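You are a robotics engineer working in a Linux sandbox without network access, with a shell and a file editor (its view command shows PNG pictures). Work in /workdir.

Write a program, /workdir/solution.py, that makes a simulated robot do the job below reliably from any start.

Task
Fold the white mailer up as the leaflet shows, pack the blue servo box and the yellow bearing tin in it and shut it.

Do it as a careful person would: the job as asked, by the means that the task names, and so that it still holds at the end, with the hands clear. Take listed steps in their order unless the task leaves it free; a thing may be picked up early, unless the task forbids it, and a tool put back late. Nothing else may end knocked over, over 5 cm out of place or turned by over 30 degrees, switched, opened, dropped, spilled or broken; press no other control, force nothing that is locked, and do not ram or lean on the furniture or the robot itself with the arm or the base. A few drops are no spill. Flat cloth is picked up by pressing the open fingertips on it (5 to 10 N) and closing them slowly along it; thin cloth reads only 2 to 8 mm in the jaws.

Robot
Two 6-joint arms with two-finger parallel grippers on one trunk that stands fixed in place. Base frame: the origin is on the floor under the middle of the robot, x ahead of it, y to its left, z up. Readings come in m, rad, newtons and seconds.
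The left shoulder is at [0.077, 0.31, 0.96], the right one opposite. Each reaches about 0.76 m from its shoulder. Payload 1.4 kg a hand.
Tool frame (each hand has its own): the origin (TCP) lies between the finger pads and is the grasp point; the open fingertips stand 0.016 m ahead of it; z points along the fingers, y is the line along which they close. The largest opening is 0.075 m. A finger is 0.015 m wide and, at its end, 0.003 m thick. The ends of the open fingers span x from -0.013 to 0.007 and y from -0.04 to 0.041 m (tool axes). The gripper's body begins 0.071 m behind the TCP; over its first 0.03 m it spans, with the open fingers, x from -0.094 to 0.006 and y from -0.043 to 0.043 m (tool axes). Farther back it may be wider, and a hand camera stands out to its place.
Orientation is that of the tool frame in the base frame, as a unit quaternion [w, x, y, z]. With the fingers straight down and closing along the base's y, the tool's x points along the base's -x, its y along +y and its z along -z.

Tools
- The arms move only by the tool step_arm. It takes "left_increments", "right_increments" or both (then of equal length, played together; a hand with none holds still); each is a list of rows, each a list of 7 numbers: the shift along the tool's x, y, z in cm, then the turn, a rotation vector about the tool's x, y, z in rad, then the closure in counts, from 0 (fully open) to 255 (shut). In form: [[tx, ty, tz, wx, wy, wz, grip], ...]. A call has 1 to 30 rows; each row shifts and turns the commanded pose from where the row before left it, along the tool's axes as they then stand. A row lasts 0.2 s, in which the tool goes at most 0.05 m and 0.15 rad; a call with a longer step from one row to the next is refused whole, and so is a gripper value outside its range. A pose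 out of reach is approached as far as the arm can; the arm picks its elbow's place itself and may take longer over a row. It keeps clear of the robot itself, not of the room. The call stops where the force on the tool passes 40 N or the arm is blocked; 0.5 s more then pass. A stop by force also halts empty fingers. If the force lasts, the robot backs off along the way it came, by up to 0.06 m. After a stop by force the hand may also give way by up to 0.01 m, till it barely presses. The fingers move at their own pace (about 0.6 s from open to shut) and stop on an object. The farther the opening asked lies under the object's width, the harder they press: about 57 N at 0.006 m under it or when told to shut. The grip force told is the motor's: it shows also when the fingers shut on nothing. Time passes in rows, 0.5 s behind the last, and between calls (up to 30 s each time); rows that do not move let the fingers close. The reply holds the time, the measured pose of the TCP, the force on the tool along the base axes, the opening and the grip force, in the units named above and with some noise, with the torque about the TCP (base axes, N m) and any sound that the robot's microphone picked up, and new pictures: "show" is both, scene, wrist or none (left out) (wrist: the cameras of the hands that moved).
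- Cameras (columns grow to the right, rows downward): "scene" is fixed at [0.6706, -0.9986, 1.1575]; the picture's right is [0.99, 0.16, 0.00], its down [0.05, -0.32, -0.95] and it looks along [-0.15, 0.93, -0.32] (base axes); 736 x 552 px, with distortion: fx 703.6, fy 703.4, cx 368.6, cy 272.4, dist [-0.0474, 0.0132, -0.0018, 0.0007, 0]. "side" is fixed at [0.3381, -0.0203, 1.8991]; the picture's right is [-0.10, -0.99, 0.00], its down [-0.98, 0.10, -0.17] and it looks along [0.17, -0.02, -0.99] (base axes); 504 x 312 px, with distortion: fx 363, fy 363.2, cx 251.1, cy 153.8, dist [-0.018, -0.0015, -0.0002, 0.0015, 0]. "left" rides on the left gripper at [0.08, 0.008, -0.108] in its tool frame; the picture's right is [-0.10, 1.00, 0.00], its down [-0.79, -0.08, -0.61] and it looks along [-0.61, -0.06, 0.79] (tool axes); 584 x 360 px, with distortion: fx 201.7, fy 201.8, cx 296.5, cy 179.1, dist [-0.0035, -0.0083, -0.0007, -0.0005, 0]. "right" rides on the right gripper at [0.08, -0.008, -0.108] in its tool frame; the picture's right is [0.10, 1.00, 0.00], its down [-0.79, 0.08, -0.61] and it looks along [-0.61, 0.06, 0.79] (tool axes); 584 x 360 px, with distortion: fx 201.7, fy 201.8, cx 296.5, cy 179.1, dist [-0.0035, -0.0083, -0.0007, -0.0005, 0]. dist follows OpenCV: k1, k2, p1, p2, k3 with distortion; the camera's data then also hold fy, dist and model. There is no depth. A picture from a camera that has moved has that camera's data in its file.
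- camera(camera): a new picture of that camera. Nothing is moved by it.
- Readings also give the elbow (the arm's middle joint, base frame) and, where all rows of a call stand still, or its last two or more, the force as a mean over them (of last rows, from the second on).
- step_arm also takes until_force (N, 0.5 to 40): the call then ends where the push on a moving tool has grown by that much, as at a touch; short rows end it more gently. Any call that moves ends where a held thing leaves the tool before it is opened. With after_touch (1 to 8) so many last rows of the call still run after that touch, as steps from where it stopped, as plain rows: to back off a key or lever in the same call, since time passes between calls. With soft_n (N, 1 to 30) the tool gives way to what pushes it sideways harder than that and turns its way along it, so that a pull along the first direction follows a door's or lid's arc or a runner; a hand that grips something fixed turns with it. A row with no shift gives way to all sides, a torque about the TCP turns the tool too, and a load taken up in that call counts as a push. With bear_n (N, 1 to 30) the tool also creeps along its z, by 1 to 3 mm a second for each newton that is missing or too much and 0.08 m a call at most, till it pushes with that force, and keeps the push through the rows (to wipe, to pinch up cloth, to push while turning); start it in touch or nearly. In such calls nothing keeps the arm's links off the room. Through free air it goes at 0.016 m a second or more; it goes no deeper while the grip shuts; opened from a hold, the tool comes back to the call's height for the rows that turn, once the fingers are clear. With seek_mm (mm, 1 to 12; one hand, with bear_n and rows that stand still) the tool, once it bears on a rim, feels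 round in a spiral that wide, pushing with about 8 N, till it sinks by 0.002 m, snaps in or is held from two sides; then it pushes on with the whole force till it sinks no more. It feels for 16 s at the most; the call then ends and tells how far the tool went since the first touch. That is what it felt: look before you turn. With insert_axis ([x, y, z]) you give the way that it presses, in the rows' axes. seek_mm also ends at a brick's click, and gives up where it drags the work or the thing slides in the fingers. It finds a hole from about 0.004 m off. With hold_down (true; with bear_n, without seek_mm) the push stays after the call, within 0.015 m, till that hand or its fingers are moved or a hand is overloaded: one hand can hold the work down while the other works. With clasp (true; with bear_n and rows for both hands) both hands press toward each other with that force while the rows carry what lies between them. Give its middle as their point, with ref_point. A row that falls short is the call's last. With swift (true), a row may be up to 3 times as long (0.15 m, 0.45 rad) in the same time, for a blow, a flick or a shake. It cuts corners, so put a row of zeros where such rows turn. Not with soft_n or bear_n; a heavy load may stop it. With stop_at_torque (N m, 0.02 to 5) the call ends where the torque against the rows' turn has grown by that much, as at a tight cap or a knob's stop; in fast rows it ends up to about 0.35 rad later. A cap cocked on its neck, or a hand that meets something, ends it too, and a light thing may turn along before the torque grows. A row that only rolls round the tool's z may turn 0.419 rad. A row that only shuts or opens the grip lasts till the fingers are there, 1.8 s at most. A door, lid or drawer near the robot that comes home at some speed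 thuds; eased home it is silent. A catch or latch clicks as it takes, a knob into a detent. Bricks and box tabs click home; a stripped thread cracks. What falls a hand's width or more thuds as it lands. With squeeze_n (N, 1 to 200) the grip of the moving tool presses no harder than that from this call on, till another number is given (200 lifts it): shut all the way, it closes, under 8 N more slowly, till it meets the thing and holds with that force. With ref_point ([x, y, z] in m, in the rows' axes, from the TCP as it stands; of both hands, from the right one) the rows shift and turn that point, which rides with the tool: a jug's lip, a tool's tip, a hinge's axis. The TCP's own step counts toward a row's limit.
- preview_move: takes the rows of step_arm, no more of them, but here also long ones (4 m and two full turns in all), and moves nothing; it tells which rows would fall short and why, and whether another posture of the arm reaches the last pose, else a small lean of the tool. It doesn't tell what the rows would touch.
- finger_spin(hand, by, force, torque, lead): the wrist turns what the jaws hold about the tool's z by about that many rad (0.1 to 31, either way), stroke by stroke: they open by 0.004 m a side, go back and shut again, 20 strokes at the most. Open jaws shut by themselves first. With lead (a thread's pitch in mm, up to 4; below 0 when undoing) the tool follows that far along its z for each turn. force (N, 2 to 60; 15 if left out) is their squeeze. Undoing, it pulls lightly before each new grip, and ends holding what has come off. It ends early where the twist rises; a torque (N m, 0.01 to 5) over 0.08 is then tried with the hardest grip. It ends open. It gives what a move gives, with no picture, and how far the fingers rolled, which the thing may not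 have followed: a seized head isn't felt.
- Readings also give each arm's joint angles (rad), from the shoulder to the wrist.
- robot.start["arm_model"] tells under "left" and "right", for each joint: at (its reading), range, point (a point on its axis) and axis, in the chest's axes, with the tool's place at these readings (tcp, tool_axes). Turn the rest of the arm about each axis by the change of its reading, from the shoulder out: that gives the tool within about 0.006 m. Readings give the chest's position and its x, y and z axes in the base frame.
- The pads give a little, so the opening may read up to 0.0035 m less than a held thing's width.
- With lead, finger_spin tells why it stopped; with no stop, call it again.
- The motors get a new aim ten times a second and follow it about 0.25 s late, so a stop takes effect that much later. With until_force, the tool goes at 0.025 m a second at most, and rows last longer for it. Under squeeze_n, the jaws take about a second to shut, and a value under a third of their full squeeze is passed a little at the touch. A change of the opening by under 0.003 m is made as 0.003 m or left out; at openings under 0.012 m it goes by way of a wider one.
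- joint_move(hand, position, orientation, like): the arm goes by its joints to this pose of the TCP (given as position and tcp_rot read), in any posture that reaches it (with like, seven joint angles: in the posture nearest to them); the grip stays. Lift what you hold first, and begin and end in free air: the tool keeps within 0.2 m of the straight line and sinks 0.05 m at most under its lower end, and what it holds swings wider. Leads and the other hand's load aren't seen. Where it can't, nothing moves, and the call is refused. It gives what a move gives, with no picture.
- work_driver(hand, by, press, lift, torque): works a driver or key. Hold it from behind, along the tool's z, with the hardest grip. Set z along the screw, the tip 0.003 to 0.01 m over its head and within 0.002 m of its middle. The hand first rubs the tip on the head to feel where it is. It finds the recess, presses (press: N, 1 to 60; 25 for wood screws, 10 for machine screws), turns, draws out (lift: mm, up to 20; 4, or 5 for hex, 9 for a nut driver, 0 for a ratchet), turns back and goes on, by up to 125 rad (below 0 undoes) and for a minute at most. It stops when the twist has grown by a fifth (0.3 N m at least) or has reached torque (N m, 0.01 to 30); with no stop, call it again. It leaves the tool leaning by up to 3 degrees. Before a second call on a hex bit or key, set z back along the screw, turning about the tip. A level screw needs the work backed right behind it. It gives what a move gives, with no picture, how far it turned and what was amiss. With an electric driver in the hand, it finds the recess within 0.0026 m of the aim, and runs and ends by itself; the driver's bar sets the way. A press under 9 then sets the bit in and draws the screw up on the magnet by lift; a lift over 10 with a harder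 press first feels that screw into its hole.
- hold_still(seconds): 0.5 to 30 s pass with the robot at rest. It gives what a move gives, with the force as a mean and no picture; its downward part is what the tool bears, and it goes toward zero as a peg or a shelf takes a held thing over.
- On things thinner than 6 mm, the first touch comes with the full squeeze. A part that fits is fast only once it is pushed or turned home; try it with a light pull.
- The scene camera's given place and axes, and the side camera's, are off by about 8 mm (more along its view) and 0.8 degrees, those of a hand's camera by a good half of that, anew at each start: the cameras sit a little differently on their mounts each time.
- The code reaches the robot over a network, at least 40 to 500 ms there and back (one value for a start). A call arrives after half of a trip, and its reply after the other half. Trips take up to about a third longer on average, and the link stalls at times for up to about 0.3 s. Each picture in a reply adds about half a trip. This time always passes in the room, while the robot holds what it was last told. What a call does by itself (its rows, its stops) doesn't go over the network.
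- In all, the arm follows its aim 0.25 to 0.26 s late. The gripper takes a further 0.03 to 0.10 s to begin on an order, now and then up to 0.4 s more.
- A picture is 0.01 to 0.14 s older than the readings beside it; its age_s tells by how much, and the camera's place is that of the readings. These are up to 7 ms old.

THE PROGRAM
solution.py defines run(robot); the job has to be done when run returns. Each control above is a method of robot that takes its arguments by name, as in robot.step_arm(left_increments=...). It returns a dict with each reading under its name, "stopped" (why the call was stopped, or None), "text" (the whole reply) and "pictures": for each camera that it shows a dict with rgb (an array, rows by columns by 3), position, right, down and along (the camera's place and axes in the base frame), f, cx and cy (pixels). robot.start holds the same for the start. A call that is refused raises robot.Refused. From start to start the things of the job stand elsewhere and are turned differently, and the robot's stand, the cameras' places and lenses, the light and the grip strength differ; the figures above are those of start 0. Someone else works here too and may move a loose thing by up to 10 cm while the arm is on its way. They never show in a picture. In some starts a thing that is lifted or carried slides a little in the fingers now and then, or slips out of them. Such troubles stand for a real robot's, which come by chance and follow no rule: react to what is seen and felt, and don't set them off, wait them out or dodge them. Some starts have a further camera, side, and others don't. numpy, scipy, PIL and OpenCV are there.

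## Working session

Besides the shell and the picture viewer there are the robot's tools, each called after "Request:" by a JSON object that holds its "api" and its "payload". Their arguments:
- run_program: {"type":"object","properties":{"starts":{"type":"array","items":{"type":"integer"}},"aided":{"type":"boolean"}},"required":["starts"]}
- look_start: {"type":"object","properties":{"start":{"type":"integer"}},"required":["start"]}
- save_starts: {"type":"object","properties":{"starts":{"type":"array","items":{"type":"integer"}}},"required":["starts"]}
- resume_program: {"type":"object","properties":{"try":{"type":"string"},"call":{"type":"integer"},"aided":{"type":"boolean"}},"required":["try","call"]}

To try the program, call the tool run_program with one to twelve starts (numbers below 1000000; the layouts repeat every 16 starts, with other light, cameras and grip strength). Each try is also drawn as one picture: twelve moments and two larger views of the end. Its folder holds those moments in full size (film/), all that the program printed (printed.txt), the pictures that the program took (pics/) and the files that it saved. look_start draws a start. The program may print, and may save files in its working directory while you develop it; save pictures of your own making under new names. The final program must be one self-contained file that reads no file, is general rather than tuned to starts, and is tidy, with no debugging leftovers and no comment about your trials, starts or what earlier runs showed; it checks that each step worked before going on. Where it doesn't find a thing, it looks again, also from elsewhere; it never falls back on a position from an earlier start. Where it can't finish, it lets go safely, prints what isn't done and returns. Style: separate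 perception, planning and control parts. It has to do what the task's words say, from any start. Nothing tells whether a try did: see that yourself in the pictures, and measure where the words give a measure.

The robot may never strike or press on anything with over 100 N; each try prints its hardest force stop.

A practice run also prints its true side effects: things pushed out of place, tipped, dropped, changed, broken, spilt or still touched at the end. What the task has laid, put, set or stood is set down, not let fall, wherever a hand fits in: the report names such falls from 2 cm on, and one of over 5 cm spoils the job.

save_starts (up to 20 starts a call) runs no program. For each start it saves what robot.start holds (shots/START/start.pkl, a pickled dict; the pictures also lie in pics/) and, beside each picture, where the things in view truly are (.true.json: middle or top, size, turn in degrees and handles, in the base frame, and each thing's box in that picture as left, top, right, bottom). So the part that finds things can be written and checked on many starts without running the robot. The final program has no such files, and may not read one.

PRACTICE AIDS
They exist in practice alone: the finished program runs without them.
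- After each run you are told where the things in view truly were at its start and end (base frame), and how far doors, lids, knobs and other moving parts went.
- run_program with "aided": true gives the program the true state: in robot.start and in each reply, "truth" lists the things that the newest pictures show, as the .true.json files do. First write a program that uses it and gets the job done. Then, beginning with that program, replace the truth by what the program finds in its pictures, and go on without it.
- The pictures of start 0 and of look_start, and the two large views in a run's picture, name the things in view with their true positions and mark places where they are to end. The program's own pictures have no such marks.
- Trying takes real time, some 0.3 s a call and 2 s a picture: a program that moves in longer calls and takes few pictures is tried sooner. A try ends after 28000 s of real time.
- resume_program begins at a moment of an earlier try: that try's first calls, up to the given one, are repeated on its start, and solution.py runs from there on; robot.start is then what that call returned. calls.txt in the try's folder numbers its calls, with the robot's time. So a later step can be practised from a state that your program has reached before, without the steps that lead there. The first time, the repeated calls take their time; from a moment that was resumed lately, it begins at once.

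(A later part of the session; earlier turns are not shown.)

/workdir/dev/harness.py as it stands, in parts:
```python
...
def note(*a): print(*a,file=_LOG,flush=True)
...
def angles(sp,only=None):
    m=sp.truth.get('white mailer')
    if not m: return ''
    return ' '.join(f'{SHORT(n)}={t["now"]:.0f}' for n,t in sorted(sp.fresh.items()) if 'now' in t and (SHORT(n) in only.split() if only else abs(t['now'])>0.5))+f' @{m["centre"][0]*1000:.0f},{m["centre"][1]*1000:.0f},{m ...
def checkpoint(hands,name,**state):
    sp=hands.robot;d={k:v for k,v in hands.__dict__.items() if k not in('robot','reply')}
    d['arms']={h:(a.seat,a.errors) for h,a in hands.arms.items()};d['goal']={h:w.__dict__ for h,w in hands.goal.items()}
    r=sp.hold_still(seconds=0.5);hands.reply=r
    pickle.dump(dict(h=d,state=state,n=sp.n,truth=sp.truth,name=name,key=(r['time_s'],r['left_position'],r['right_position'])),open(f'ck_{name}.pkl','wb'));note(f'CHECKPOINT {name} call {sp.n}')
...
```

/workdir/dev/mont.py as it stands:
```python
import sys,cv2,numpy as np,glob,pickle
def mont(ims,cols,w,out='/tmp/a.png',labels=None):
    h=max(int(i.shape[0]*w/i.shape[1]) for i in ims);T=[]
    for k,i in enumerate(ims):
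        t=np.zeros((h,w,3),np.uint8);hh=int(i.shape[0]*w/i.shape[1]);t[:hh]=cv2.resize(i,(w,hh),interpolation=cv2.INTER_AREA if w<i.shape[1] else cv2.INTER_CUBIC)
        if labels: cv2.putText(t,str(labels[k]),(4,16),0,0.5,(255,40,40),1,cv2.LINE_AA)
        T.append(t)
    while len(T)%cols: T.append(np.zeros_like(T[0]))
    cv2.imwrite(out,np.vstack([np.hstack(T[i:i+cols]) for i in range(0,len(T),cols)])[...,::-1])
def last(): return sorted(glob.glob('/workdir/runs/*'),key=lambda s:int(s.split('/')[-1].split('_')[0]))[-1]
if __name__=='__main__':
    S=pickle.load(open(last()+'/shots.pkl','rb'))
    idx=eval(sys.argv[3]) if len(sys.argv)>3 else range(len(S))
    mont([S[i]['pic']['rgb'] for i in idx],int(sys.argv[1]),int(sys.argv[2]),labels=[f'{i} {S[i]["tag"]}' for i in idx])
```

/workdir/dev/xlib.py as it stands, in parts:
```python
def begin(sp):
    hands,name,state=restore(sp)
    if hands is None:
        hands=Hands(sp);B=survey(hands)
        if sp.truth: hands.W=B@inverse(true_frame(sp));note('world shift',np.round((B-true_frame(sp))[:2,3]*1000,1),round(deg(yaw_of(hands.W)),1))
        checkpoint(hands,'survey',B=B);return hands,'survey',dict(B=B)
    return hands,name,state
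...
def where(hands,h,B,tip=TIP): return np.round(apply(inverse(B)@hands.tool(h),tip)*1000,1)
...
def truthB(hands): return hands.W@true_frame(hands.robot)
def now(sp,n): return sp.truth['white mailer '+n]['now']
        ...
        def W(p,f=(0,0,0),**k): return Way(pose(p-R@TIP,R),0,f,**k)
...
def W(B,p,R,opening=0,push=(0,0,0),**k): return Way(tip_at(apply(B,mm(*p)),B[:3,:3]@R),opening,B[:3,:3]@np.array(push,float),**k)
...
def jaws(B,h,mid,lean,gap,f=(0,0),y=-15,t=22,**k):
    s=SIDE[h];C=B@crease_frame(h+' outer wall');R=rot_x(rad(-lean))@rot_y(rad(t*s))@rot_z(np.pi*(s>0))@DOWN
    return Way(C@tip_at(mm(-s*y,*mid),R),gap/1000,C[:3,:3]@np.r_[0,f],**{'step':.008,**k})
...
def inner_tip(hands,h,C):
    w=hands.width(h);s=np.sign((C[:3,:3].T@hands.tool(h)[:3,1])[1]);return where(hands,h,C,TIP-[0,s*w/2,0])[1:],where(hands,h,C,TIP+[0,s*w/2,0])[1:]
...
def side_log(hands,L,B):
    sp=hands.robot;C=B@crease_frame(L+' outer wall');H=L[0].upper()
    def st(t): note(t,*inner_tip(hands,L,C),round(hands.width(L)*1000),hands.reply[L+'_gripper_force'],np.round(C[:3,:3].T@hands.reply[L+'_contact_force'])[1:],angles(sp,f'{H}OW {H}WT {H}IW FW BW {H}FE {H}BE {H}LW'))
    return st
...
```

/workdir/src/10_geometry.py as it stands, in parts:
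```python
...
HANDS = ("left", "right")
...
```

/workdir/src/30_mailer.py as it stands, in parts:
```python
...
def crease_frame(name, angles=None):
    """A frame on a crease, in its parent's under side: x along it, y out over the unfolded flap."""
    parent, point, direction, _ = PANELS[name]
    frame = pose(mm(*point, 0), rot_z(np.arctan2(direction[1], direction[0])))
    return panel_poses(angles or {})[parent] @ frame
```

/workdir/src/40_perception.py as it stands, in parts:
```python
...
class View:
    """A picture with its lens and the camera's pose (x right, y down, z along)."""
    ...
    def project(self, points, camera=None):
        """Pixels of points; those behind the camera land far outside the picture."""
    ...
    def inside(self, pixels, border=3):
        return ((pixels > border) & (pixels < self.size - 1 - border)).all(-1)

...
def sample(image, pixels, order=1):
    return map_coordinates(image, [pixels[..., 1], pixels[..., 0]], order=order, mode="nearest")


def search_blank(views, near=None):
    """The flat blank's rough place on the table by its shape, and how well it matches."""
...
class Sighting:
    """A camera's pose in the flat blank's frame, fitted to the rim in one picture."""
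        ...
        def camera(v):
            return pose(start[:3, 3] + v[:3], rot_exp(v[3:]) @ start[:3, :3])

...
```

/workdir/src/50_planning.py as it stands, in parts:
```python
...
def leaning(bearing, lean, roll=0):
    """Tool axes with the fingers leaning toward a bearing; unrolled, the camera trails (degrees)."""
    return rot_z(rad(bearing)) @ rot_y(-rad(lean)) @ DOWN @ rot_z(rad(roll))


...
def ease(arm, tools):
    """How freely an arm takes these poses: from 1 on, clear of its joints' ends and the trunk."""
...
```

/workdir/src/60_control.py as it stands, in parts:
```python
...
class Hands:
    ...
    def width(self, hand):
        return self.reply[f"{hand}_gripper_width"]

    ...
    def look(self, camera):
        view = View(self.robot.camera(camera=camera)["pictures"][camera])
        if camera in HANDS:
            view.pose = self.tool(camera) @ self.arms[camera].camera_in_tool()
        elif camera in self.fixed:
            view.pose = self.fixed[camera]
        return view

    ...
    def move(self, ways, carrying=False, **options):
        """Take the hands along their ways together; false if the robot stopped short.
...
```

```bash
cd /workdir; cat > dev/x.py <<'E'
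def main(sp):
    hands,name,S=begin(sp);L='left';R='right';B=truthB(hands);st0=side_log(hands,L,B)
    def st(t): st0(t)
    hands.move({L:[jaws(B,L,(-15,85),0,45,step=.02),jaws(B,L,(-12,30),0,45,step=.012),jaws(B,L,(-12,8),0,45,rest=2)]});st('low')
    hands.move({L:jaws(B,L,(-3.5,6),0,0,(0,0),rest=5)},squeeze_n=200);st('full')
    sp.hold_still(seconds=2);st('held')
    checkpoint(hands,'full')
    for g in(8,10,12,14,18):
        hands.move({L:jaws(B,L,(-3.5,6),0,g,rest=3)});st(g)
    hands.move({L:jaws(B,L,(-12,12),0,45,rest=3)});st('open')
    hands.move({L:jaws(B,L,(-15,85),0,60,step=.02)});st('off');hands.look('left')
    checkpoint(hands,'lside')
E
dev/mk dev/x.py
```

```text
(no output)
```

Request:
{"api": "resume_program", "payload": {"try": "061_start2", "call": 153, "aided": true}}

```text
start 2: the program ran to its end; ended at 447 s after 13 calls; force stops 0; side effects: none; picture: runs/062_start2/film.png
truly, at the start (base frame, m): white mailer middle [0.41, 0.05, 0.741], turned -77.0 degrees; blue servo box middle [0.467, 0.336, 0.75], turned -33.0 degrees; white mailer inside top [0.414, 0.051, 0.743], turned -77.0 degrees; yellow bearing tin middle [0.488, -0.346, 0.748], turned 44.0 degrees; white mailer right front ear middle [0.354, -0.086, 0.741], turned to -0.0 degrees (shut 90.0, open 0.0); white mailer right outer wall middle [0.438, -0.075, 0.741], turned to -0.0 degrees (shut 90.0, open 0.0); white mailer right wall top middle [0.445, -0.107, 0.741], turned to 0.0 degrees (shut 90.0, open 0.0); white mailer right inner wall middle [0.453, -0.138, 0.741], turned to 0.0 degrees (shut 90.0, open 0.0); white mailer front wall middle [0.326, 0.031, 0.741], turned to 0.0 degrees (shut 90.0, open 0.0); white mailer right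 back ear middle [0.519, -0.048, 0.741], turned to 0.0 degrees (shut 90.0, open 0.0); white mailer back wall middle [0.494, 0.069, 0.741], turned to -0.0 degrees (shut 90.0, open 0.0); white mailer left front ear middle [0.301, 0.148, 0.741], turned to -0.0 degrees (shut 90.0, open 0.0); white mailer left outer wall middle [0.381, 0.175, 0.741], turned to -0.0 degrees (shut 90.0, open 0.0); white mailer right lid wing middle [0.601, -0.018, 0.741], turned to 0.0 degrees (shut 90.0, open 0.0); white mailer left inner wall middle [0.367, 0.238, 0.741], turned to 0.0 degrees (shut 90.0, open 0.0); white mailer left wall top middle [0.374, 0.207, 0.741], turned to 0.0 degrees (shut 90.0, open 0.0)
truly, at the end (base frame, m): white mailer middle [0.403, -0.008, 0.742], turned -86.0 degrees; blue servo box middle [0.467, 0.336, 0.75], turned -33.0 degrees; white mailer inside top [0.407, -0.008, 0.743], turned -86.0 degrees; yellow bearing tin middle [0.488, -0.346, 0.748], turned 44.0 degrees; white mailer left wall top middle [0.396, 0.087, 0.802], turned to 69.7 degrees (shut 90.0, open 0.0); white mailer left front ear middle [0.362, 0.084, 0.772], turned to 89.5 degrees (shut 90.0, open 0.0); white mailer left inner wall middle [0.397, 0.083, 0.774], turned to 108.7 degrees (shut 90.0, open 0.0); white mailer right lid wing middle [0.474, -0.113, 0.856], turned to 0.0 degrees (shut 90.0, open 0.0); white mailer left outer wall middle [0.396, 0.09, 0.771], turned to 89.8 degrees (shut 90.0, open 0.0); white mailer left lid wing middle [0.457, 0.104, 0.856], turned to 6.8 degrees (shut 90.0, open 0.0); white mailer left back ear middle [0.43, 0.089, 0.771], turned to 89.5 degrees (shut 90.0, open 0.0); white mailer right front ear middle [0.374, -0.108, 0.772], turned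 to 83.5 degrees (shut 90.0, open 0.0); white mailer right back ear middle [0.444, -0.109, 0.771], turned to 71.7 degrees (shut 90.0, open 0.0); white mailer front wall middle [0.343, -0.012, 0.771], turned to 83.9 degrees (shut 90.0, open 0.0); white mailer lid middle [0.467, -0.004, 0.855], turned to -0.2 degrees (shut 90.0, open 0.0); white mailer back wall middle [0.461, -0.005, 0.771], turned to 86.2 degrees (shut 90.0, open 0.0)
truly, parts that move: white mailer right front ear turns from 90 (shut) to 0 (open) degrees: -0 at the start, -0 to 88.3 on the way, 83.5 at the end; white mailer right outer wall turns from 90 (shut) to 0 (open) degrees: -0 at the start, -0 to 0.9 on the way, 0.4 at the end; white mailer right wall top turns from 90 (shut) to 0 (open) degrees: 0 at the start, 0 to 0.5 on the way, 0.5 at the end; white mailer right inner wall turns from 90 (shut) to 0 (open) degrees: 0 at the start, 0 to 21.1 on the way, 21.1 at the end; white mailer front wall turns from 90 (shut) to 0 (open) degrees: 0 at the start, 0 to 88.1 on the way, 83.9 at the end; white mailer right back ear turns from 90 (shut) to 0 (open) degrees: 0 at the start, 0 to 73.3 on the way, 71.7 at the end; white mailer back wall turns from 90 (shut) to 0 (open) degrees: -0 at the start, -0 to 87.1 on the way, 86.2 at the end; white mailer left front ear turns from 90 (shut) to 0 (open) degrees: -0 at the start, -0 to 90 on the way, 89.5 at the end
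```

```bash
cd /workdir; dev/lg
```

```text
resumed /workdir/runs/061_start2/ck_lside.pkl 0.0004
low [-32.5 9.3] [12.5 9.5] 45 0.1 [-1. 2.] BW=86 FW=84 LBE=89 LFE=89 LIW=99 LLW=7 LOW=89 LWT=74 @402,-7,-86
full [-10.8 9.4] [-2.3 9.3] 8 53.8 [-3. -0.] BW=86 FW=84 LBE=90 LFE=90 LIW=110 LLW=7 LOW=90 LWT=70 @403,-12,-86 tilt 1
held [-10.8 9.4] [-2.3 9.3] 8 53.8 [-3. -0.] BW=86 FW=84 LBE=90 LFE=90 LIW=110 LLW=7 LOW=90 LWT=70 @403,-11,-86 tilt 1
CHECKPOINT full call 157
8 [-10.5 9.4] [-2. 9.3] 8 53.7 [-3. -1.] BW=86 FW=84 LBE=90 LFE=90 LIW=110 LLW=7 LOW=90 LWT=70 @403,-11,-86 tilt 1
10 [-9.2 8.3] [-0.2 8.2] 9 19.1 [-0. -1.] BW=86 FW=84 LBE=90 LFE=90 LIW=110 LLW=7 LOW=90 LWT=70 @403,-9,-86
12 [-10.3 8.3] [1.7 8.2] 12 0.0 [-2. -0.] BW=86 FW=84 LBE=90 LFE=90 LIW=109 LLW=7 LOW=90 LWT=70 @403,-8,-86
14 [-11.7 8.3] [3.3 8.1] 15 0.1 [-2. -1.] BW=86 FW=84 LBE=90 LFE=90 LIW=109 LLW=7 LOW=90 LWT=70 @403,-8,-86
18 [-12.6 8.3] [5.4 8.1] 18 0.0 [-1. -1.] BW=86 FW=84 LBE=90 LFE=90 LIW=109 LLW=7 LOW=90 LWT=70 @403,-8,-86
open [-33.3 14.2] [11.7 14.1] 45 0.0 [1. -1.] BW=86 FW=84 LBE=90 LFE=90 LIW=109 LLW=7 LOW=90 LWT=70 @403,-8,-86
off [-46.3 87.1] [13.7 87.2] 60 0.0 [1. -1.] BW=86 FW=84 LBE=90 LFE=90 LIW=109 LLW=7 LOW=90 LWT=70 @403,-8,-86
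CHECKPOINT lside call 166
calls 166 real 13
```

```bash
cd /workdir; cat > dev/x.py <<'E'
def main(sp):
    hands,name,S=begin(sp);L='left';R='right';B=truthB(hands);st0=side_log(hands,L,B)
    def st(t): note(t,where(hands,L,B),np.round(hands.reply['left_contact_force']),*[now(sp,'left '+k) for k in('outer wall','wall top','inner wall')],angles(sp,'FW BW'))
    A=leaning(0,22,180)
    P=lambda z,f,**k:W(B,(-93,0,z),leaning(90,15,0),0,(0,0,-f),**k)
    note(ease(hands.arms[L],[P(64,0)]))
    hands.move({L:[P(110,0),P(85,0),P(66,1,step=.008,rest=1)]});st('on')
    for f in(3,6,10,15,20,26):
        hands.move({L:P(64,f,rest=2)});st(f)
        if now(sp,'left wall top')>85: break
    hands.move({L:[P(64,0),P(110,0,step=.02)]});st('off')
    hands.move({L:W(B,(-50,0,130),leaning(0,10,0),.075)});hands.look('left')
    checkpoint(hands,'lside')
E
dev/mk dev/x.py
```

```text
(no output)
```

Request:
{"api": "resume_program", "payload": {"try": "062_start2", "call": 166, "aided": true}}

```text
start 2: the program ran to its end; ended at 462 s after 11 calls; force stops 0; side effects: none; picture: runs/063_start2/film.png
truly, at the start (base frame, m): white mailer middle [0.41, 0.05, 0.741], turned -77.0 degrees; blue servo box middle [0.467, 0.336, 0.75], turned -33.0 degrees; white mailer inside top [0.414, 0.051, 0.743], turned -77.0 degrees; yellow bearing tin middle [0.488, -0.346, 0.748], turned 44.0 degrees; white mailer right front ear middle [0.354, -0.086, 0.741], turned to -0.0 degrees (shut 90.0, open 0.0); white mailer right outer wall middle [0.438, -0.075, 0.741], turned to -0.0 degrees (shut 90.0, open 0.0); white mailer right wall top middle [0.445, -0.107, 0.741], turned to 0.0 degrees (shut 90.0, open 0.0); white mailer right inner wall middle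 [0.453, -0.138, 0.741], turned to 0.0 degrees (shut 90.0, open 0.0); white mailer front wall middle [0.326, 0.031, 0.741], turned to 0.0 degrees (shut 90.0, open 0.0); white mailer right back ear middle [0.519, -0.048, 0.741], turned to 0.0 degrees (shut 90.0, open 0.0); white mailer back wall middle [0.494, 0.069, 0.741], turned to -0.0 degrees (shut 90.0, open 0.0); white mailer left front ear middle [0.301, 0.148, 0.741], turned to -0.0 degrees (shut 90.0, open 0.0); white mailer left outer wall middle [0.381, 0.175, 0.741], turned to -0.0 degrees (shut 90.0, open 0.0); white mailer right lid wing middle [0.601, -0.018, 0.741], turned to 0.0 degrees (shut 90.0, open 0.0); white mailer left inner wall middle [0.367, 0.238, 0.741], turned to 0.0 degrees (shut 90.0, open 0.0); white mailer left wall top middle [0.374, 0.207, 0.741], turned to 0.0 degrees (shut 90.0, open 0.0)
truly, at the end (base frame, m): white mailer middle [0.409, -0.007, 0.741], turned -90.0 degrees; blue servo box middle [0.467, 0.336, 0.75], turned -33.0 degrees; white mailer inside top [0.413, -0.007, 0.743], turned -90.0 degrees; yellow bearing tin middle [0.488, -0.346, 0.748], turned 44.0 degrees; white mailer right lid wing middle [0.478, -0.116, 0.856], turned to 0.0 degrees (shut 90.0, open 0.0); white mailer left wall top middle [0.409, 0.088, 0.802], turned to 69.9 degrees (shut 90.0, open 0.0); white mailer lid middle [0.478, -0.007, 0.855], turned to -1.6 degrees (shut 90.0, open 0.0); white mailer left lid wing middle [0.475, 0.101, 0.856], turned to 6.8 degrees (shut 90.0, open 0.0); white mailer right front ear middle [0.374, -0.105, 0.772], turned to 83.5 degrees (shut 90.0, open 0.0); white mailer right back ear middle [0.444, -0.11, 0.772], turned to 71.7 degrees (shut 90.0, open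 0.0); white mailer tuck flap middle [0.488, -0.007, 0.935], turned to 0.2 degrees (shut 90.0, open 0.0); white mailer left inner wall middle [0.409, 0.084, 0.774], turned to 108.2 degrees (shut 90.0, open 0.0); white mailer left front ear middle [0.374, 0.088, 0.772], turned to 89.5 degrees (shut 90.0, open 0.0); white mailer left outer wall middle [0.409, 0.091, 0.771], turned to 89.8 degrees (shut 90.0, open 0.0); white mailer left back ear middle [0.443, 0.088, 0.772], turned to 89.5 degrees (shut 90.0, open 0.0); white mailer front wall middle [0.349, -0.007, 0.771], turned to 83.8 degrees (shut 90.0, open 0.0)
truly, parts that move: white mailer right front ear turns from 90 (shut) to 0 (open) degrees: -0 at the start, -0 to 83.7 on the way, 83.5 at the end; white mailer right outer wall turns from 90 (shut) to 0 (open) degrees: -0 at the start, -0 to 0.4 on the way, 0 at the end; white mailer right wall top turns from 90 (shut) to 0 (open) degrees: 0 at the start, 0 to 0 on the way, 0 at the end; white mailer right inner wall turns from 90 (shut) to 0 (open) degrees: 0 at the start, 0 to 0 on the way, 0 at the end; white mailer front wall turns from 90 (shut) to 0 (open) degrees: 0 at the start, 0 to 84.2 on the way, 83.8 at the end; white mailer right back ear turns from 90 (shut) to 0 (open) degrees: 0 at the start, 0 to 71.7 on the way, 71.7 at the end; white mailer back wall turns from 90 (shut) to 0 (open) degrees: -0 at the start, -0 to 86.5 on the way, 84.5 at the end; white mailer left front ear turns from 90 (shut) to 0 (open) degrees: -0 at the start, -0 to 89.5 on the way, 89.5 at the end
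```

```bash
cd /workdir; dev/lg; python3 dev/mont.py 1 1100
```

```text
resumed /workdir/runs/062_start2/ck_lside.pkl 0.0006
3.4343806807225663
on [-93.2 0.3 69.9] [-0. -0. 3.] 89.8 69.7 108.7 BW=86 FW=84 @403,-8,-86 tilt 2
3 [-94. 0.1 67.1] [0. -0. 4.] 89.8 69.8 108.6 BW=85 FW=84 @403,-8,-87
6 [-94.4 0.7 67.6] [0. -1. 7.] 89.8 69.8 108.5 BW=85 FW=84 @403,-8,-87
10 [-93.9 1.2 68. ] [-2. 1. 13.] 89.8 70.0 108.4 BW=85 FW=84 @403,-8,-87
15 [-93.4 1.8 68.9] [-1. 0. 18.] 89.8 70.1 108.2 BW=85 FW=84 @403,-8,-87
20 [-93.3 1.3 68.9] [-1. 0. 24.] 89.7 70.3 108.0 BW=85 FW=84 @403,-8,-87
26 [-94.6 -1.7 65.3] [-1. 1. 28.] 89.7 70.4 107.8 BW=84 FW=84 @403,-8,-87
off [-94. 1. 112.6] [0. -0. 0.] 89.8 69.9 108.2 @403,-8,-87
CHECKPOINT lside call 177
calls 177 real 12
```

View /tmp/a.png

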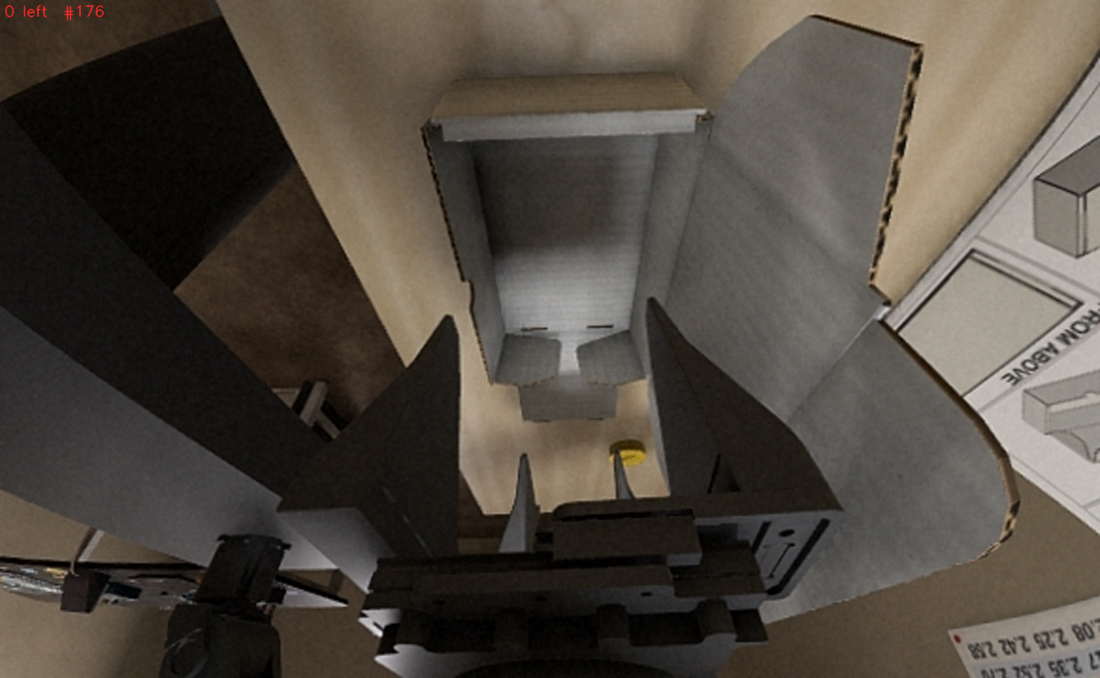

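```bash
cd /workdir; python3 - <<'E'
import pickle,json
S=pickle.load(open('runs/063_start2/shots.pkl','rb'))
for k,v in S[0]['truth'].items():
    if 'inner' in k or k in('white mailer','white mailer inside','white mailer left wall top','white mailer left outer wall','white mailer left front ear'): print(v)
import glob
t=json.load(open(glob.glob('shots/2/pics/*side.true.json')[0]))
for v in (t['things'] if isinstance(t,dict) else t):
    if 'left inner' in v['name'] or 'left wall' in v['name'] or 'left outer' in v['name']or v['name']=='white mailer': print(v)
E
cat runs/063_start2/calls.txt | tail -5; grep -il "click\|sound" runs/*/log.txt runs/*/calls.txt | head
```

```text
{'name': 'white mailer', 'centre': [0.409, -0.007, 0.741], 'size': [0.196, 0.113, 0.003], 'yaw': -90.0, 'tilt': 0, 'foot_top_z': [0.74, 0.743]}
{'name': 'white mailer inside', 'top': [0.413, -0.007, 0.743], 'size': [0.152, 0.086], 'yaw': -90.0}
{'name': 'white mailer left wall top', 'centre': [0.409, 0.088, 0.802], 'moves': 'turns', 'axis': [1.0, 0.0, 0.0], 'pivot': [0.409, 0.091, 0.801], 'now': 69.9, 'shut_open': [90.0, 0.0]}
{'name': 'white mailer left inner wall', 'centre': [0.409, 0.084, 0.774], 'handles': [[0.409, 0.083, 0.753]], 'moves': 'turns', 'axis': [1.0, 0.0, 0.0], 'pivot': [0.409, 0.085, 0.803], 'now': 108.2, 'shut_open': [90.0, 0.0]}
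{'name': 'white mailer left front ear', 'centre': [0.374, 0.088, 0.772], 'handles': [[0.394, 0.088, 0.77]], 'moves': 'turns', 'axis': [0.11, 0.0, -0.99], 'pivot': [0.349, 0.088, 0.772], 'now': 89.5, 'shut_open': [90.0, 0.0]}
{'name': 'white mailer left outer wall', 'centre': [0.409, 0.091, 0.771], 'moves': 'turns', 'axis': [1.0, 0.0, 0.0], 'pivot': [0.409, 0.091, 0.741], 'now': 89.8, 'shut_open': [90.0, 0.0]}
{'name': 'white mailer', 'centre': [0.41, 0.05, 0.741], 'size': [0.196, 0.113, 0.003], 'yaw': -77.0, 'tilt': 0, 'foot_top_z': [0.74, 0.743], 'box': [224, 163, 286, 204]}
{'name': 'white mailer left outer wall', 'centre': [0.381, 0.175, 0.741], 'moves': 'turns', 'axis': [0.98, 0.22, 0.0], 'pivot': [0.388, 0.146, 0.741], 'now': -0.0, 'shut_open': [90.0, 0.0], 'box': [207, 160, 231, 194]}
{'name': 'white mailer left inner wall', 'centre': [0.367, 0.238, 0.741], 'handles': [[0.362, 0.259, 0.741]], 'moves': 'turns', 'axis': [0.98, 0.22, 0.0], 'pivot': [0.373, 0.21, 0.741], 'now': 0.0, 'shut_open': [90.0, 0.0], 'box': [189, 158, 212, 190]}
{'name': 'white mailer left wall top', 'centre': [0.374, 0.207, 0.741], 'moves': 'turns', 'axis': [0.98, 0.22, 0.0], 'pivot': [0.375, 0.203, 0.741], 'now': 0.0, 'shut_open': [90.0, 0.0], 'box': [205, 160, 214, 190]}
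173 455.8 s step_arm
174 457.9 s step_arm
175 461.1 s step_arm
176 461.1 s camera
177 462.2 s hold_still
```

```bash
cd /workdir; cat dev/core.py; cat > dev/t9.py <<'E'
from core import *
import pickle,glob
ims=[]
S=pickle.load(open(sorted(glob.glob('/workdir/runs/027*/shots.pkl')+glob.glob('/workdir/runs/026*/shots.pkl'))[0],'rb'))
print(len(S),[s['tag'] for s in S])
E
cd dev; python3 t9.py; ls -la ../runs/*/shots.pkl | awk '$5>3000000{print $5,$9}'
```

```text
import glob
for _f in sorted(glob.glob('/workdir/src/[0-9]*.py')): exec(compile(open(_f).read(),_f,'exec'))
np.set_printoptions(precision=4,suppress=True,linewidth=170)
0 []
21934202 ../runs/004_start1/shots.pkl
11918111 ../runs/005_start1/shots.pkl
13580980 ../runs/006_start2/shots.pkl
4882709 ../runs/007_start9/shots.pkl
16938691 ../runs/008_start2/shots.pkl
5033388 ../runs/009_start2/shots.pkl
3716412 ../runs/013_start2/shots.pkl
3716412 ../runs/014_start2/shots.pkl
3128305 ../runs/015_start2/shots.pkl
3716405 ../runs/016_start2/shots.pkl
3669472 ../runs/028_start2/shots.pkl
3669456 ../runs/033_start2/shots.pkl
3669588 ../runs/034_start2/shots.pkl
3669318 ../runs/036_start2/shots.pkl
6844572 ../runs/037_start2/shots.pkl
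```

```bash
cd /workdir; cat > dev/t9.py <<'E'
from core import *
import pickle,glob
from mont import mont
S=pickle.load(open('/workdir/runs/008_start2/shots.pkl','rb'))
ims=[];lab=[]
for k,s in enumerate(S):
    if s['cam'] not in HANDS: continue
    v=View(s['pic']);B,_=search_blank([v]);se=Sighting(v,B)
    if not se.count: continue
    for sx in(1,-1):
      for c in(92,222):
        x,y=np.meshgrid(sx*np.arange(c-14,c+14,.1),np.arange(10,50,.1));P=np.stack([x,y,0*x+3],-1)/1000
        px=v.project(P,se.camera)
        res=np.linalg.norm(px[0,0]-px[0,-1])/28
        if not v.inside(px).all() or sample(v.dark,px,0).mean()>.3: continue
        im=cv2.remap(v.rgb,px[...,0].astype('f'),px[...,1].astype('f'),cv2.INTER_CUBIC)
        for g in range(0,280,20): im[:12 if g!=140 else 30,g]=(255,0,0)
        ims.append((c,res,im,f'{k} {c} cam{np.round(se.camera[[0,2],3]*1000*[sx,1])}'))
out=[]
for c in(92,222): out+=sorted([i for i in ims if i[0]==c],key=lambda i:-i[1])[:4]
mont([o[2] for o in out],4,280,labels=[o[3] for o in out])
E
cd dev; python3 t9.py
```

```text
(no output)
```

View /tmp/a.png

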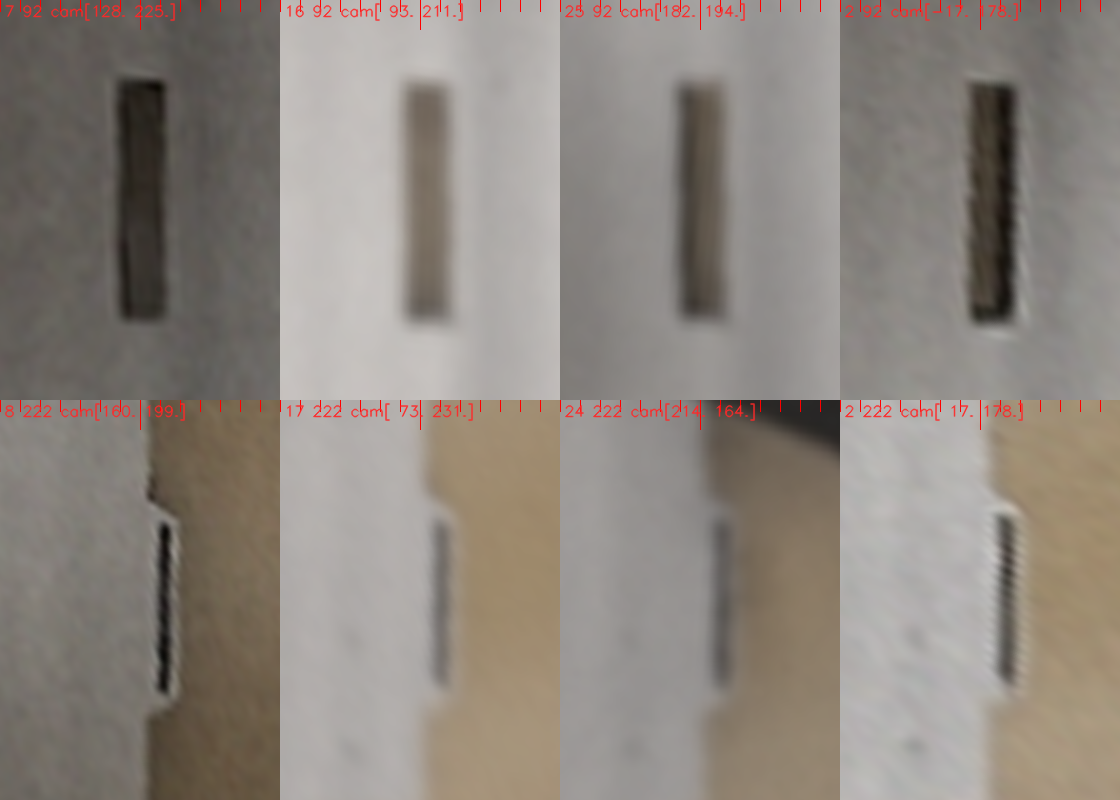

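```bash
cd /workdir; python3 - <<'E'
import json,glob,numpy as np,collections
D=collections.defaultdict(list)
for s in range(16):
    T={}
    for f in glob.glob(f'shots/{s}/pics/*.true.json'):
        t=json.load(open(f))
        for v in (t['things'] if isinstance(t,dict) else t): T[v['name']]=v
    m=T['white mailer'];y=np.radians(m['yaw']);R=np.array([[np.cos(y),np.sin(y)],[-np.sin(y),np.cos(y)]])
    for n,v in T.items():
        if 'pivot' in v:
            for k in('centre','pivot','handles'):
                if k in v:
                    p=np.ravel(v[k])[:2];q=R@(p-m['centre'][:2])*1000
                    D[n.replace('white mailer ','').replace('left ','').replace('right ',''),k].append([abs(q[0]),q[1] if 'ear' in n or 'wing' in n or not('left' in n or 'right' in n) else 0])
for k,v in sorted(D.items()): print(k,np.round(np.mean(v,0),2),len(v))
E
```

```text
('back ear', 'centre') [119.81  84.57] 19
('back ear', 'handles') [139.48  80.67] 19
('back ear', 'pivot') [94.81 86.61] 19
('back wall', 'centre') [ 0.52 86.12] 13
('back wall', 'pivot') [ 0.4  56.44] 13
('front ear', 'centre') [119.77 -84.87] 26
('front ear', 'handles') [139.42 -80.86] 26
('front ear', 'pivot') [ 94.89 -86.86] 26
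('front wall', 'centre') [  0.51 -85.88] 14
('front wall', 'pivot') [  0.4  -56.61] 14
('inner wall', 'centre') [193.1   0. ] 22
('inner wall', 'handles') [214.36   0.  ] 22
('inner wall', 'pivot') [164.17   0.  ] 22
('lid', 'centre') [  0.55 170.26] 8
('lid', 'pivot') [  0.47 115.41] 8
('lid wing', 'centre') [108.6  171.24] 13
('lid wing', 'handles') [128.89 182.94] 13
('lid wing', 'pivot') [ 87.05 168.74] 13
('outer wall', 'centre') [127.95   0.  ] 26
('outer wall', 'pivot') [98.33  0.  ] 26
('tuck flap', 'centre') [  0.83 251.09] 3
('tuck flap', 'handles') [  0.75 269.02] 3
('tuck flap', 'pivot') [  0.79 225.19] 3
('wall top', 'centre') [160.89   0.  ] 21
('wall top', 'pivot') [157.28   0.  ] 21
```

```bash
cd /workdir; cat > dev/x.py <<'E'
def main(sp):
    hands,name,S=begin(sp);L='left';R='right';B=truthB(hands);C=B@crease_frame('left outer wall')
    def st(t):
        a=[now(sp,'left '+k) for k in('outer wall','wall top','inner wall')]
        note(t,*inner_tip(hands,L,C),round(hands.width(L)*1000,1),hands.reply['left_gripper_force'],np.round(hands.reply['left_contact_force'][2]),*a,round(sum(a),1),angles(sp,'FW BW'))
    hands.move({L:[jaws(B,L,(-10,95),0,45,step=.02),jaws(B,L,(-5,45),0,45,step=.012),jaws(B,L,(-3.5,28),0,20,rest=2)]});st('low')
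    for q in(2,4,7,11,16):
        hands.move({L:jaws(B,L,(-3.5,28),0,0,(0,0),rest=8)},squeeze_n=q);st(q)
        hands.move({L:jaws(B,L,(-3.5,20),0,0,(0,-q*.6),rest=1,step=.004)});st('down')
        hands.move({L:jaws(B,L,(-3.5,10),0,0,(0,-q*1.1),rest=2,step=.004)});st('down')
        if now(sp,'left wall top')>80: break
        hands.move({L:[jaws(B,L,(-3.5,10),0,20,rest=1),jaws(B,L,(-3.5,28),0,20,rest=1)]});st('up')
    hands.move({L:jaws(B,L,(-12,12),0,45,rest=3)});st('open')
    hands.move({L:jaws(B,L,(-15,85),0,60,step=.02)});st('off');hands.look('left')
    checkpoint(hands,'lside')
E
dev/mk dev/x.py
```

```text
(no output)
```

Request:
{"api": "resume_program", "payload": {"try": "063_start2", "call": 177, "aided": true}}

```text
start 2: the program ran to its end; ended at 492 s after 16 calls; force stops 0; side effects: none; picture: runs/064_start2/film.png
truly, at the start (base frame, m): white mailer middle [0.41, 0.05, 0.741], turned -77.0 degrees; blue servo box middle [0.467, 0.336, 0.75], turned -33.0 degrees; white mailer inside top [0.414, 0.051, 0.743], turned -77.0 degrees; yellow bearing tin middle [0.488, -0.346, 0.748], turned 44.0 degrees; white mailer right front ear middle [0.354, -0.086, 0.741], turned to -0.0 degrees (shut 90.0, open 0.0); white mailer right outer wall middle [0.438, -0.075, 0.741], turned to -0.0 degrees (shut 90.0, open 0.0); white mailer right wall top middle [0.445, -0.107, 0.741], turned to 0.0 degrees (shut 90.0, open 0.0); white mailer right inner wall middle [0.453, -0.138, 0.741], turned to 0.0 degrees (shut 90.0, open 0.0); white mailer front wall middle [0.326, 0.031, 0.741], turned to 0.0 degrees (shut 90.0, open 0.0); white mailer right back ear middle [0.519, -0.048, 0.741], turned to 0.0 degrees (shut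 90.0, open 0.0); white mailer back wall middle [0.494, 0.069, 0.741], turned to -0.0 degrees (shut 90.0, open 0.0); white mailer left front ear middle [0.301, 0.148, 0.741], turned to -0.0 degrees (shut 90.0, open 0.0); white mailer left outer wall middle [0.381, 0.175, 0.741], turned to -0.0 degrees (shut 90.0, open 0.0); white mailer right lid wing middle [0.601, -0.018, 0.741], turned to 0.0 degrees (shut 90.0, open 0.0); white mailer left inner wall middle [0.367, 0.238, 0.741], turned to 0.0 degrees (shut 90.0, open 0.0); white mailer left wall top middle [0.374, 0.207, 0.741], turned to 0.0 degrees (shut 90.0, open 0.0)
truly, at the end (base frame, m): white mailer middle [0.409, -0.007, 0.741], turned -90.0 degrees; blue servo box middle [0.467, 0.336, 0.75], turned -33.0 degrees; white mailer inside top [0.413, -0.007, 0.743], turned -90.0 degrees; yellow bearing tin middle [0.488, -0.346, 0.748], turned 44.0 degrees; white mailer left wall top middle [0.409, 0.088, 0.801], turned to 82.2 degrees (shut 90.0, open 0.0); white mailer right lid wing middle [0.47, -0.116, 0.856], turned to 0.0 degrees (shut 90.0, open 0.0); white mailer left front ear middle [0.377, 0.088, 0.771], turned to 89.5 degrees (shut 90.0, open 0.0); white mailer left inner wall middle [0.409, 0.084, 0.772], turned to 97.0 degrees (shut 90.0, open 0.0); white mailer left outer wall middle [0.409, 0.091, 0.771], turned to 89.6 degrees (shut 90.0, open 0.0); white mailer left back ear middle [0.442, 0.088, 0.771], turned to 89.5 degrees (shut 90.0, open 0.0); white mailer left lid wing middle [0.468, 0.101, 0.856], turned to 6.8 degrees (shut 90.0, open 0.0); white mailer right front ear middle [0.376, -0.105, 0.771], turned to 83.2 degrees (shut 90.0, open 0.0); white mailer right back ear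 middle [0.442, -0.11, 0.771], turned to 71.7 degrees (shut 90.0, open 0.0); white mailer front wall middle [0.351, -0.007, 0.771], turned to 87.7 degrees (shut 90.0, open 0.0); white mailer lid middle [0.47, -0.007, 0.855], turned to -0.9 degrees (shut 90.0, open 0.0); white mailer tuck flap middle [0.474, -0.007, 0.936], turned to 0.2 degrees (shut 90.0, open 0.0)
truly, parts that move: white mailer right front ear turns from 90 (shut) to 0 (open) degrees: -0 at the start, -0 to 83.5 on the way, 83.2 at the end; white mailer right outer wall turns from 90 (shut) to 0 (open) degrees: -0 at the start, -0 to -0 on the way, 0 at the end; white mailer right wall top turns from 90 (shut) to 0 (open) degrees: 0 at the start, 0 to 0 on the way, 0 at the end; white mailer right inner wall turns from 90 (shut) to 0 (open) degrees: 0 at the start, 0 to 0 on the way, 0 at the end; white mailer front wall turns from 90 (shut) to 0 (open) degrees: 0 at the start, 0 to 87.7 on the way, 87.7 at the end; white mailer right back ear turns from 90 (shut) to 0 (open) degrees: 0 at the start, 0 to 71.7 on the way, 71.7 at the end; white mailer back wall turns from 90 (shut) to 0 (open) degrees: -0 at the start, -0 to 87.9 on the way, 87.9 at the end; white mailer left front ear turns from 90 (shut) to 0 (open) degrees: -0 at the start, -0 to 89.6 on the way, 89.5 at the end
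```

```bash
cd /workdir; dev/lg
```

```text
resumed /workdir/runs/063_start2/ck_lside.pkl 0.0006
low [-11.4 30.2] [8.6 30.3] 20.0 0.1 2.0 89.8 69.9 108.2 267.9 BW=84 FW=84 @409,-7,-90
2 [-6.9 29.5] [3.6 29.5] 10.5 1.7 1.0 89.8 69.6 108.5 267.9 BW=84 FW=84 @408,-6,-90
down [-7.2 27.2] [3.3 27.2] 10.5 2.3 4.0 89.8 69.6 108.5 267.9 BW=84 FW=84 @408,-6,-90
down [-7.6 19.7] [3.1 19.7] 10.7 3.8 8.0 89.8 69.6 108.4 267.8 BW=84 FW=84 @409,-6,-91
up [-11.1 29.8] [8.7 29.8] 19.8 0.1 -1.0 89.8 69.7 108.3 267.8 BW=84 FW=84 @409,-6,-91
4 [-5.7 30.7] [3.3 30.7] 9.0 18.8 -0.0 89.9 70.2 109.9 270.0 BW=84 FW=84 @409,-6,-90
down [-5.8 30.3] [3.2 30.4] 9.0 19.1 10.0 89.9 70.3 109.8 270.0 BW=84 FW=84 @409,-6,-90
down [-6.3 29.8] [2.7 29.8] 9.0 19.7 18.0 90.0 71.8 108.4 270.2 BW=84 FW=84 @409,-6,-90
up [-11.6 28.3] [8.4 28.2] 20.0 0.0 -2.0 89.8 69.7 108.9 268.4 BW=84 FW=84 @409,-6,-90
7 [-7.2 29.9] [2. 29.8] 9.2 6.9 0.0 89.9 69.7 110.4 270.0 BW=84 FW=84 @409,-6,-90
 #188 heard: click, click
down [-7.9 28.2] [1.6 28.2] 9.5 7.1 12.0 89.7 80.8 99.6 270.1 BW=86 FW=86 @409,-6,-90
down [-9. 17.4] [0.2 17.3] 9.2 7.4 12.0 89.6 82.2 98.2 270.0 BW=88 FW=88 @409,-7,-90
open [-33.6 12.8] [11.6 13.2] 45.2 0.0 -0.0 89.6 82.2 97.0 268.8 BW=88 FW=88 @409,-7,-90
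off [-44.8 83.6] [15.4 84.2] 60.2 0.1 -2.0 89.6 82.2 97.0 268.8 FW=88 @409,-7,-90
CHECKPOINT lside call 193
calls 193 real 24
```

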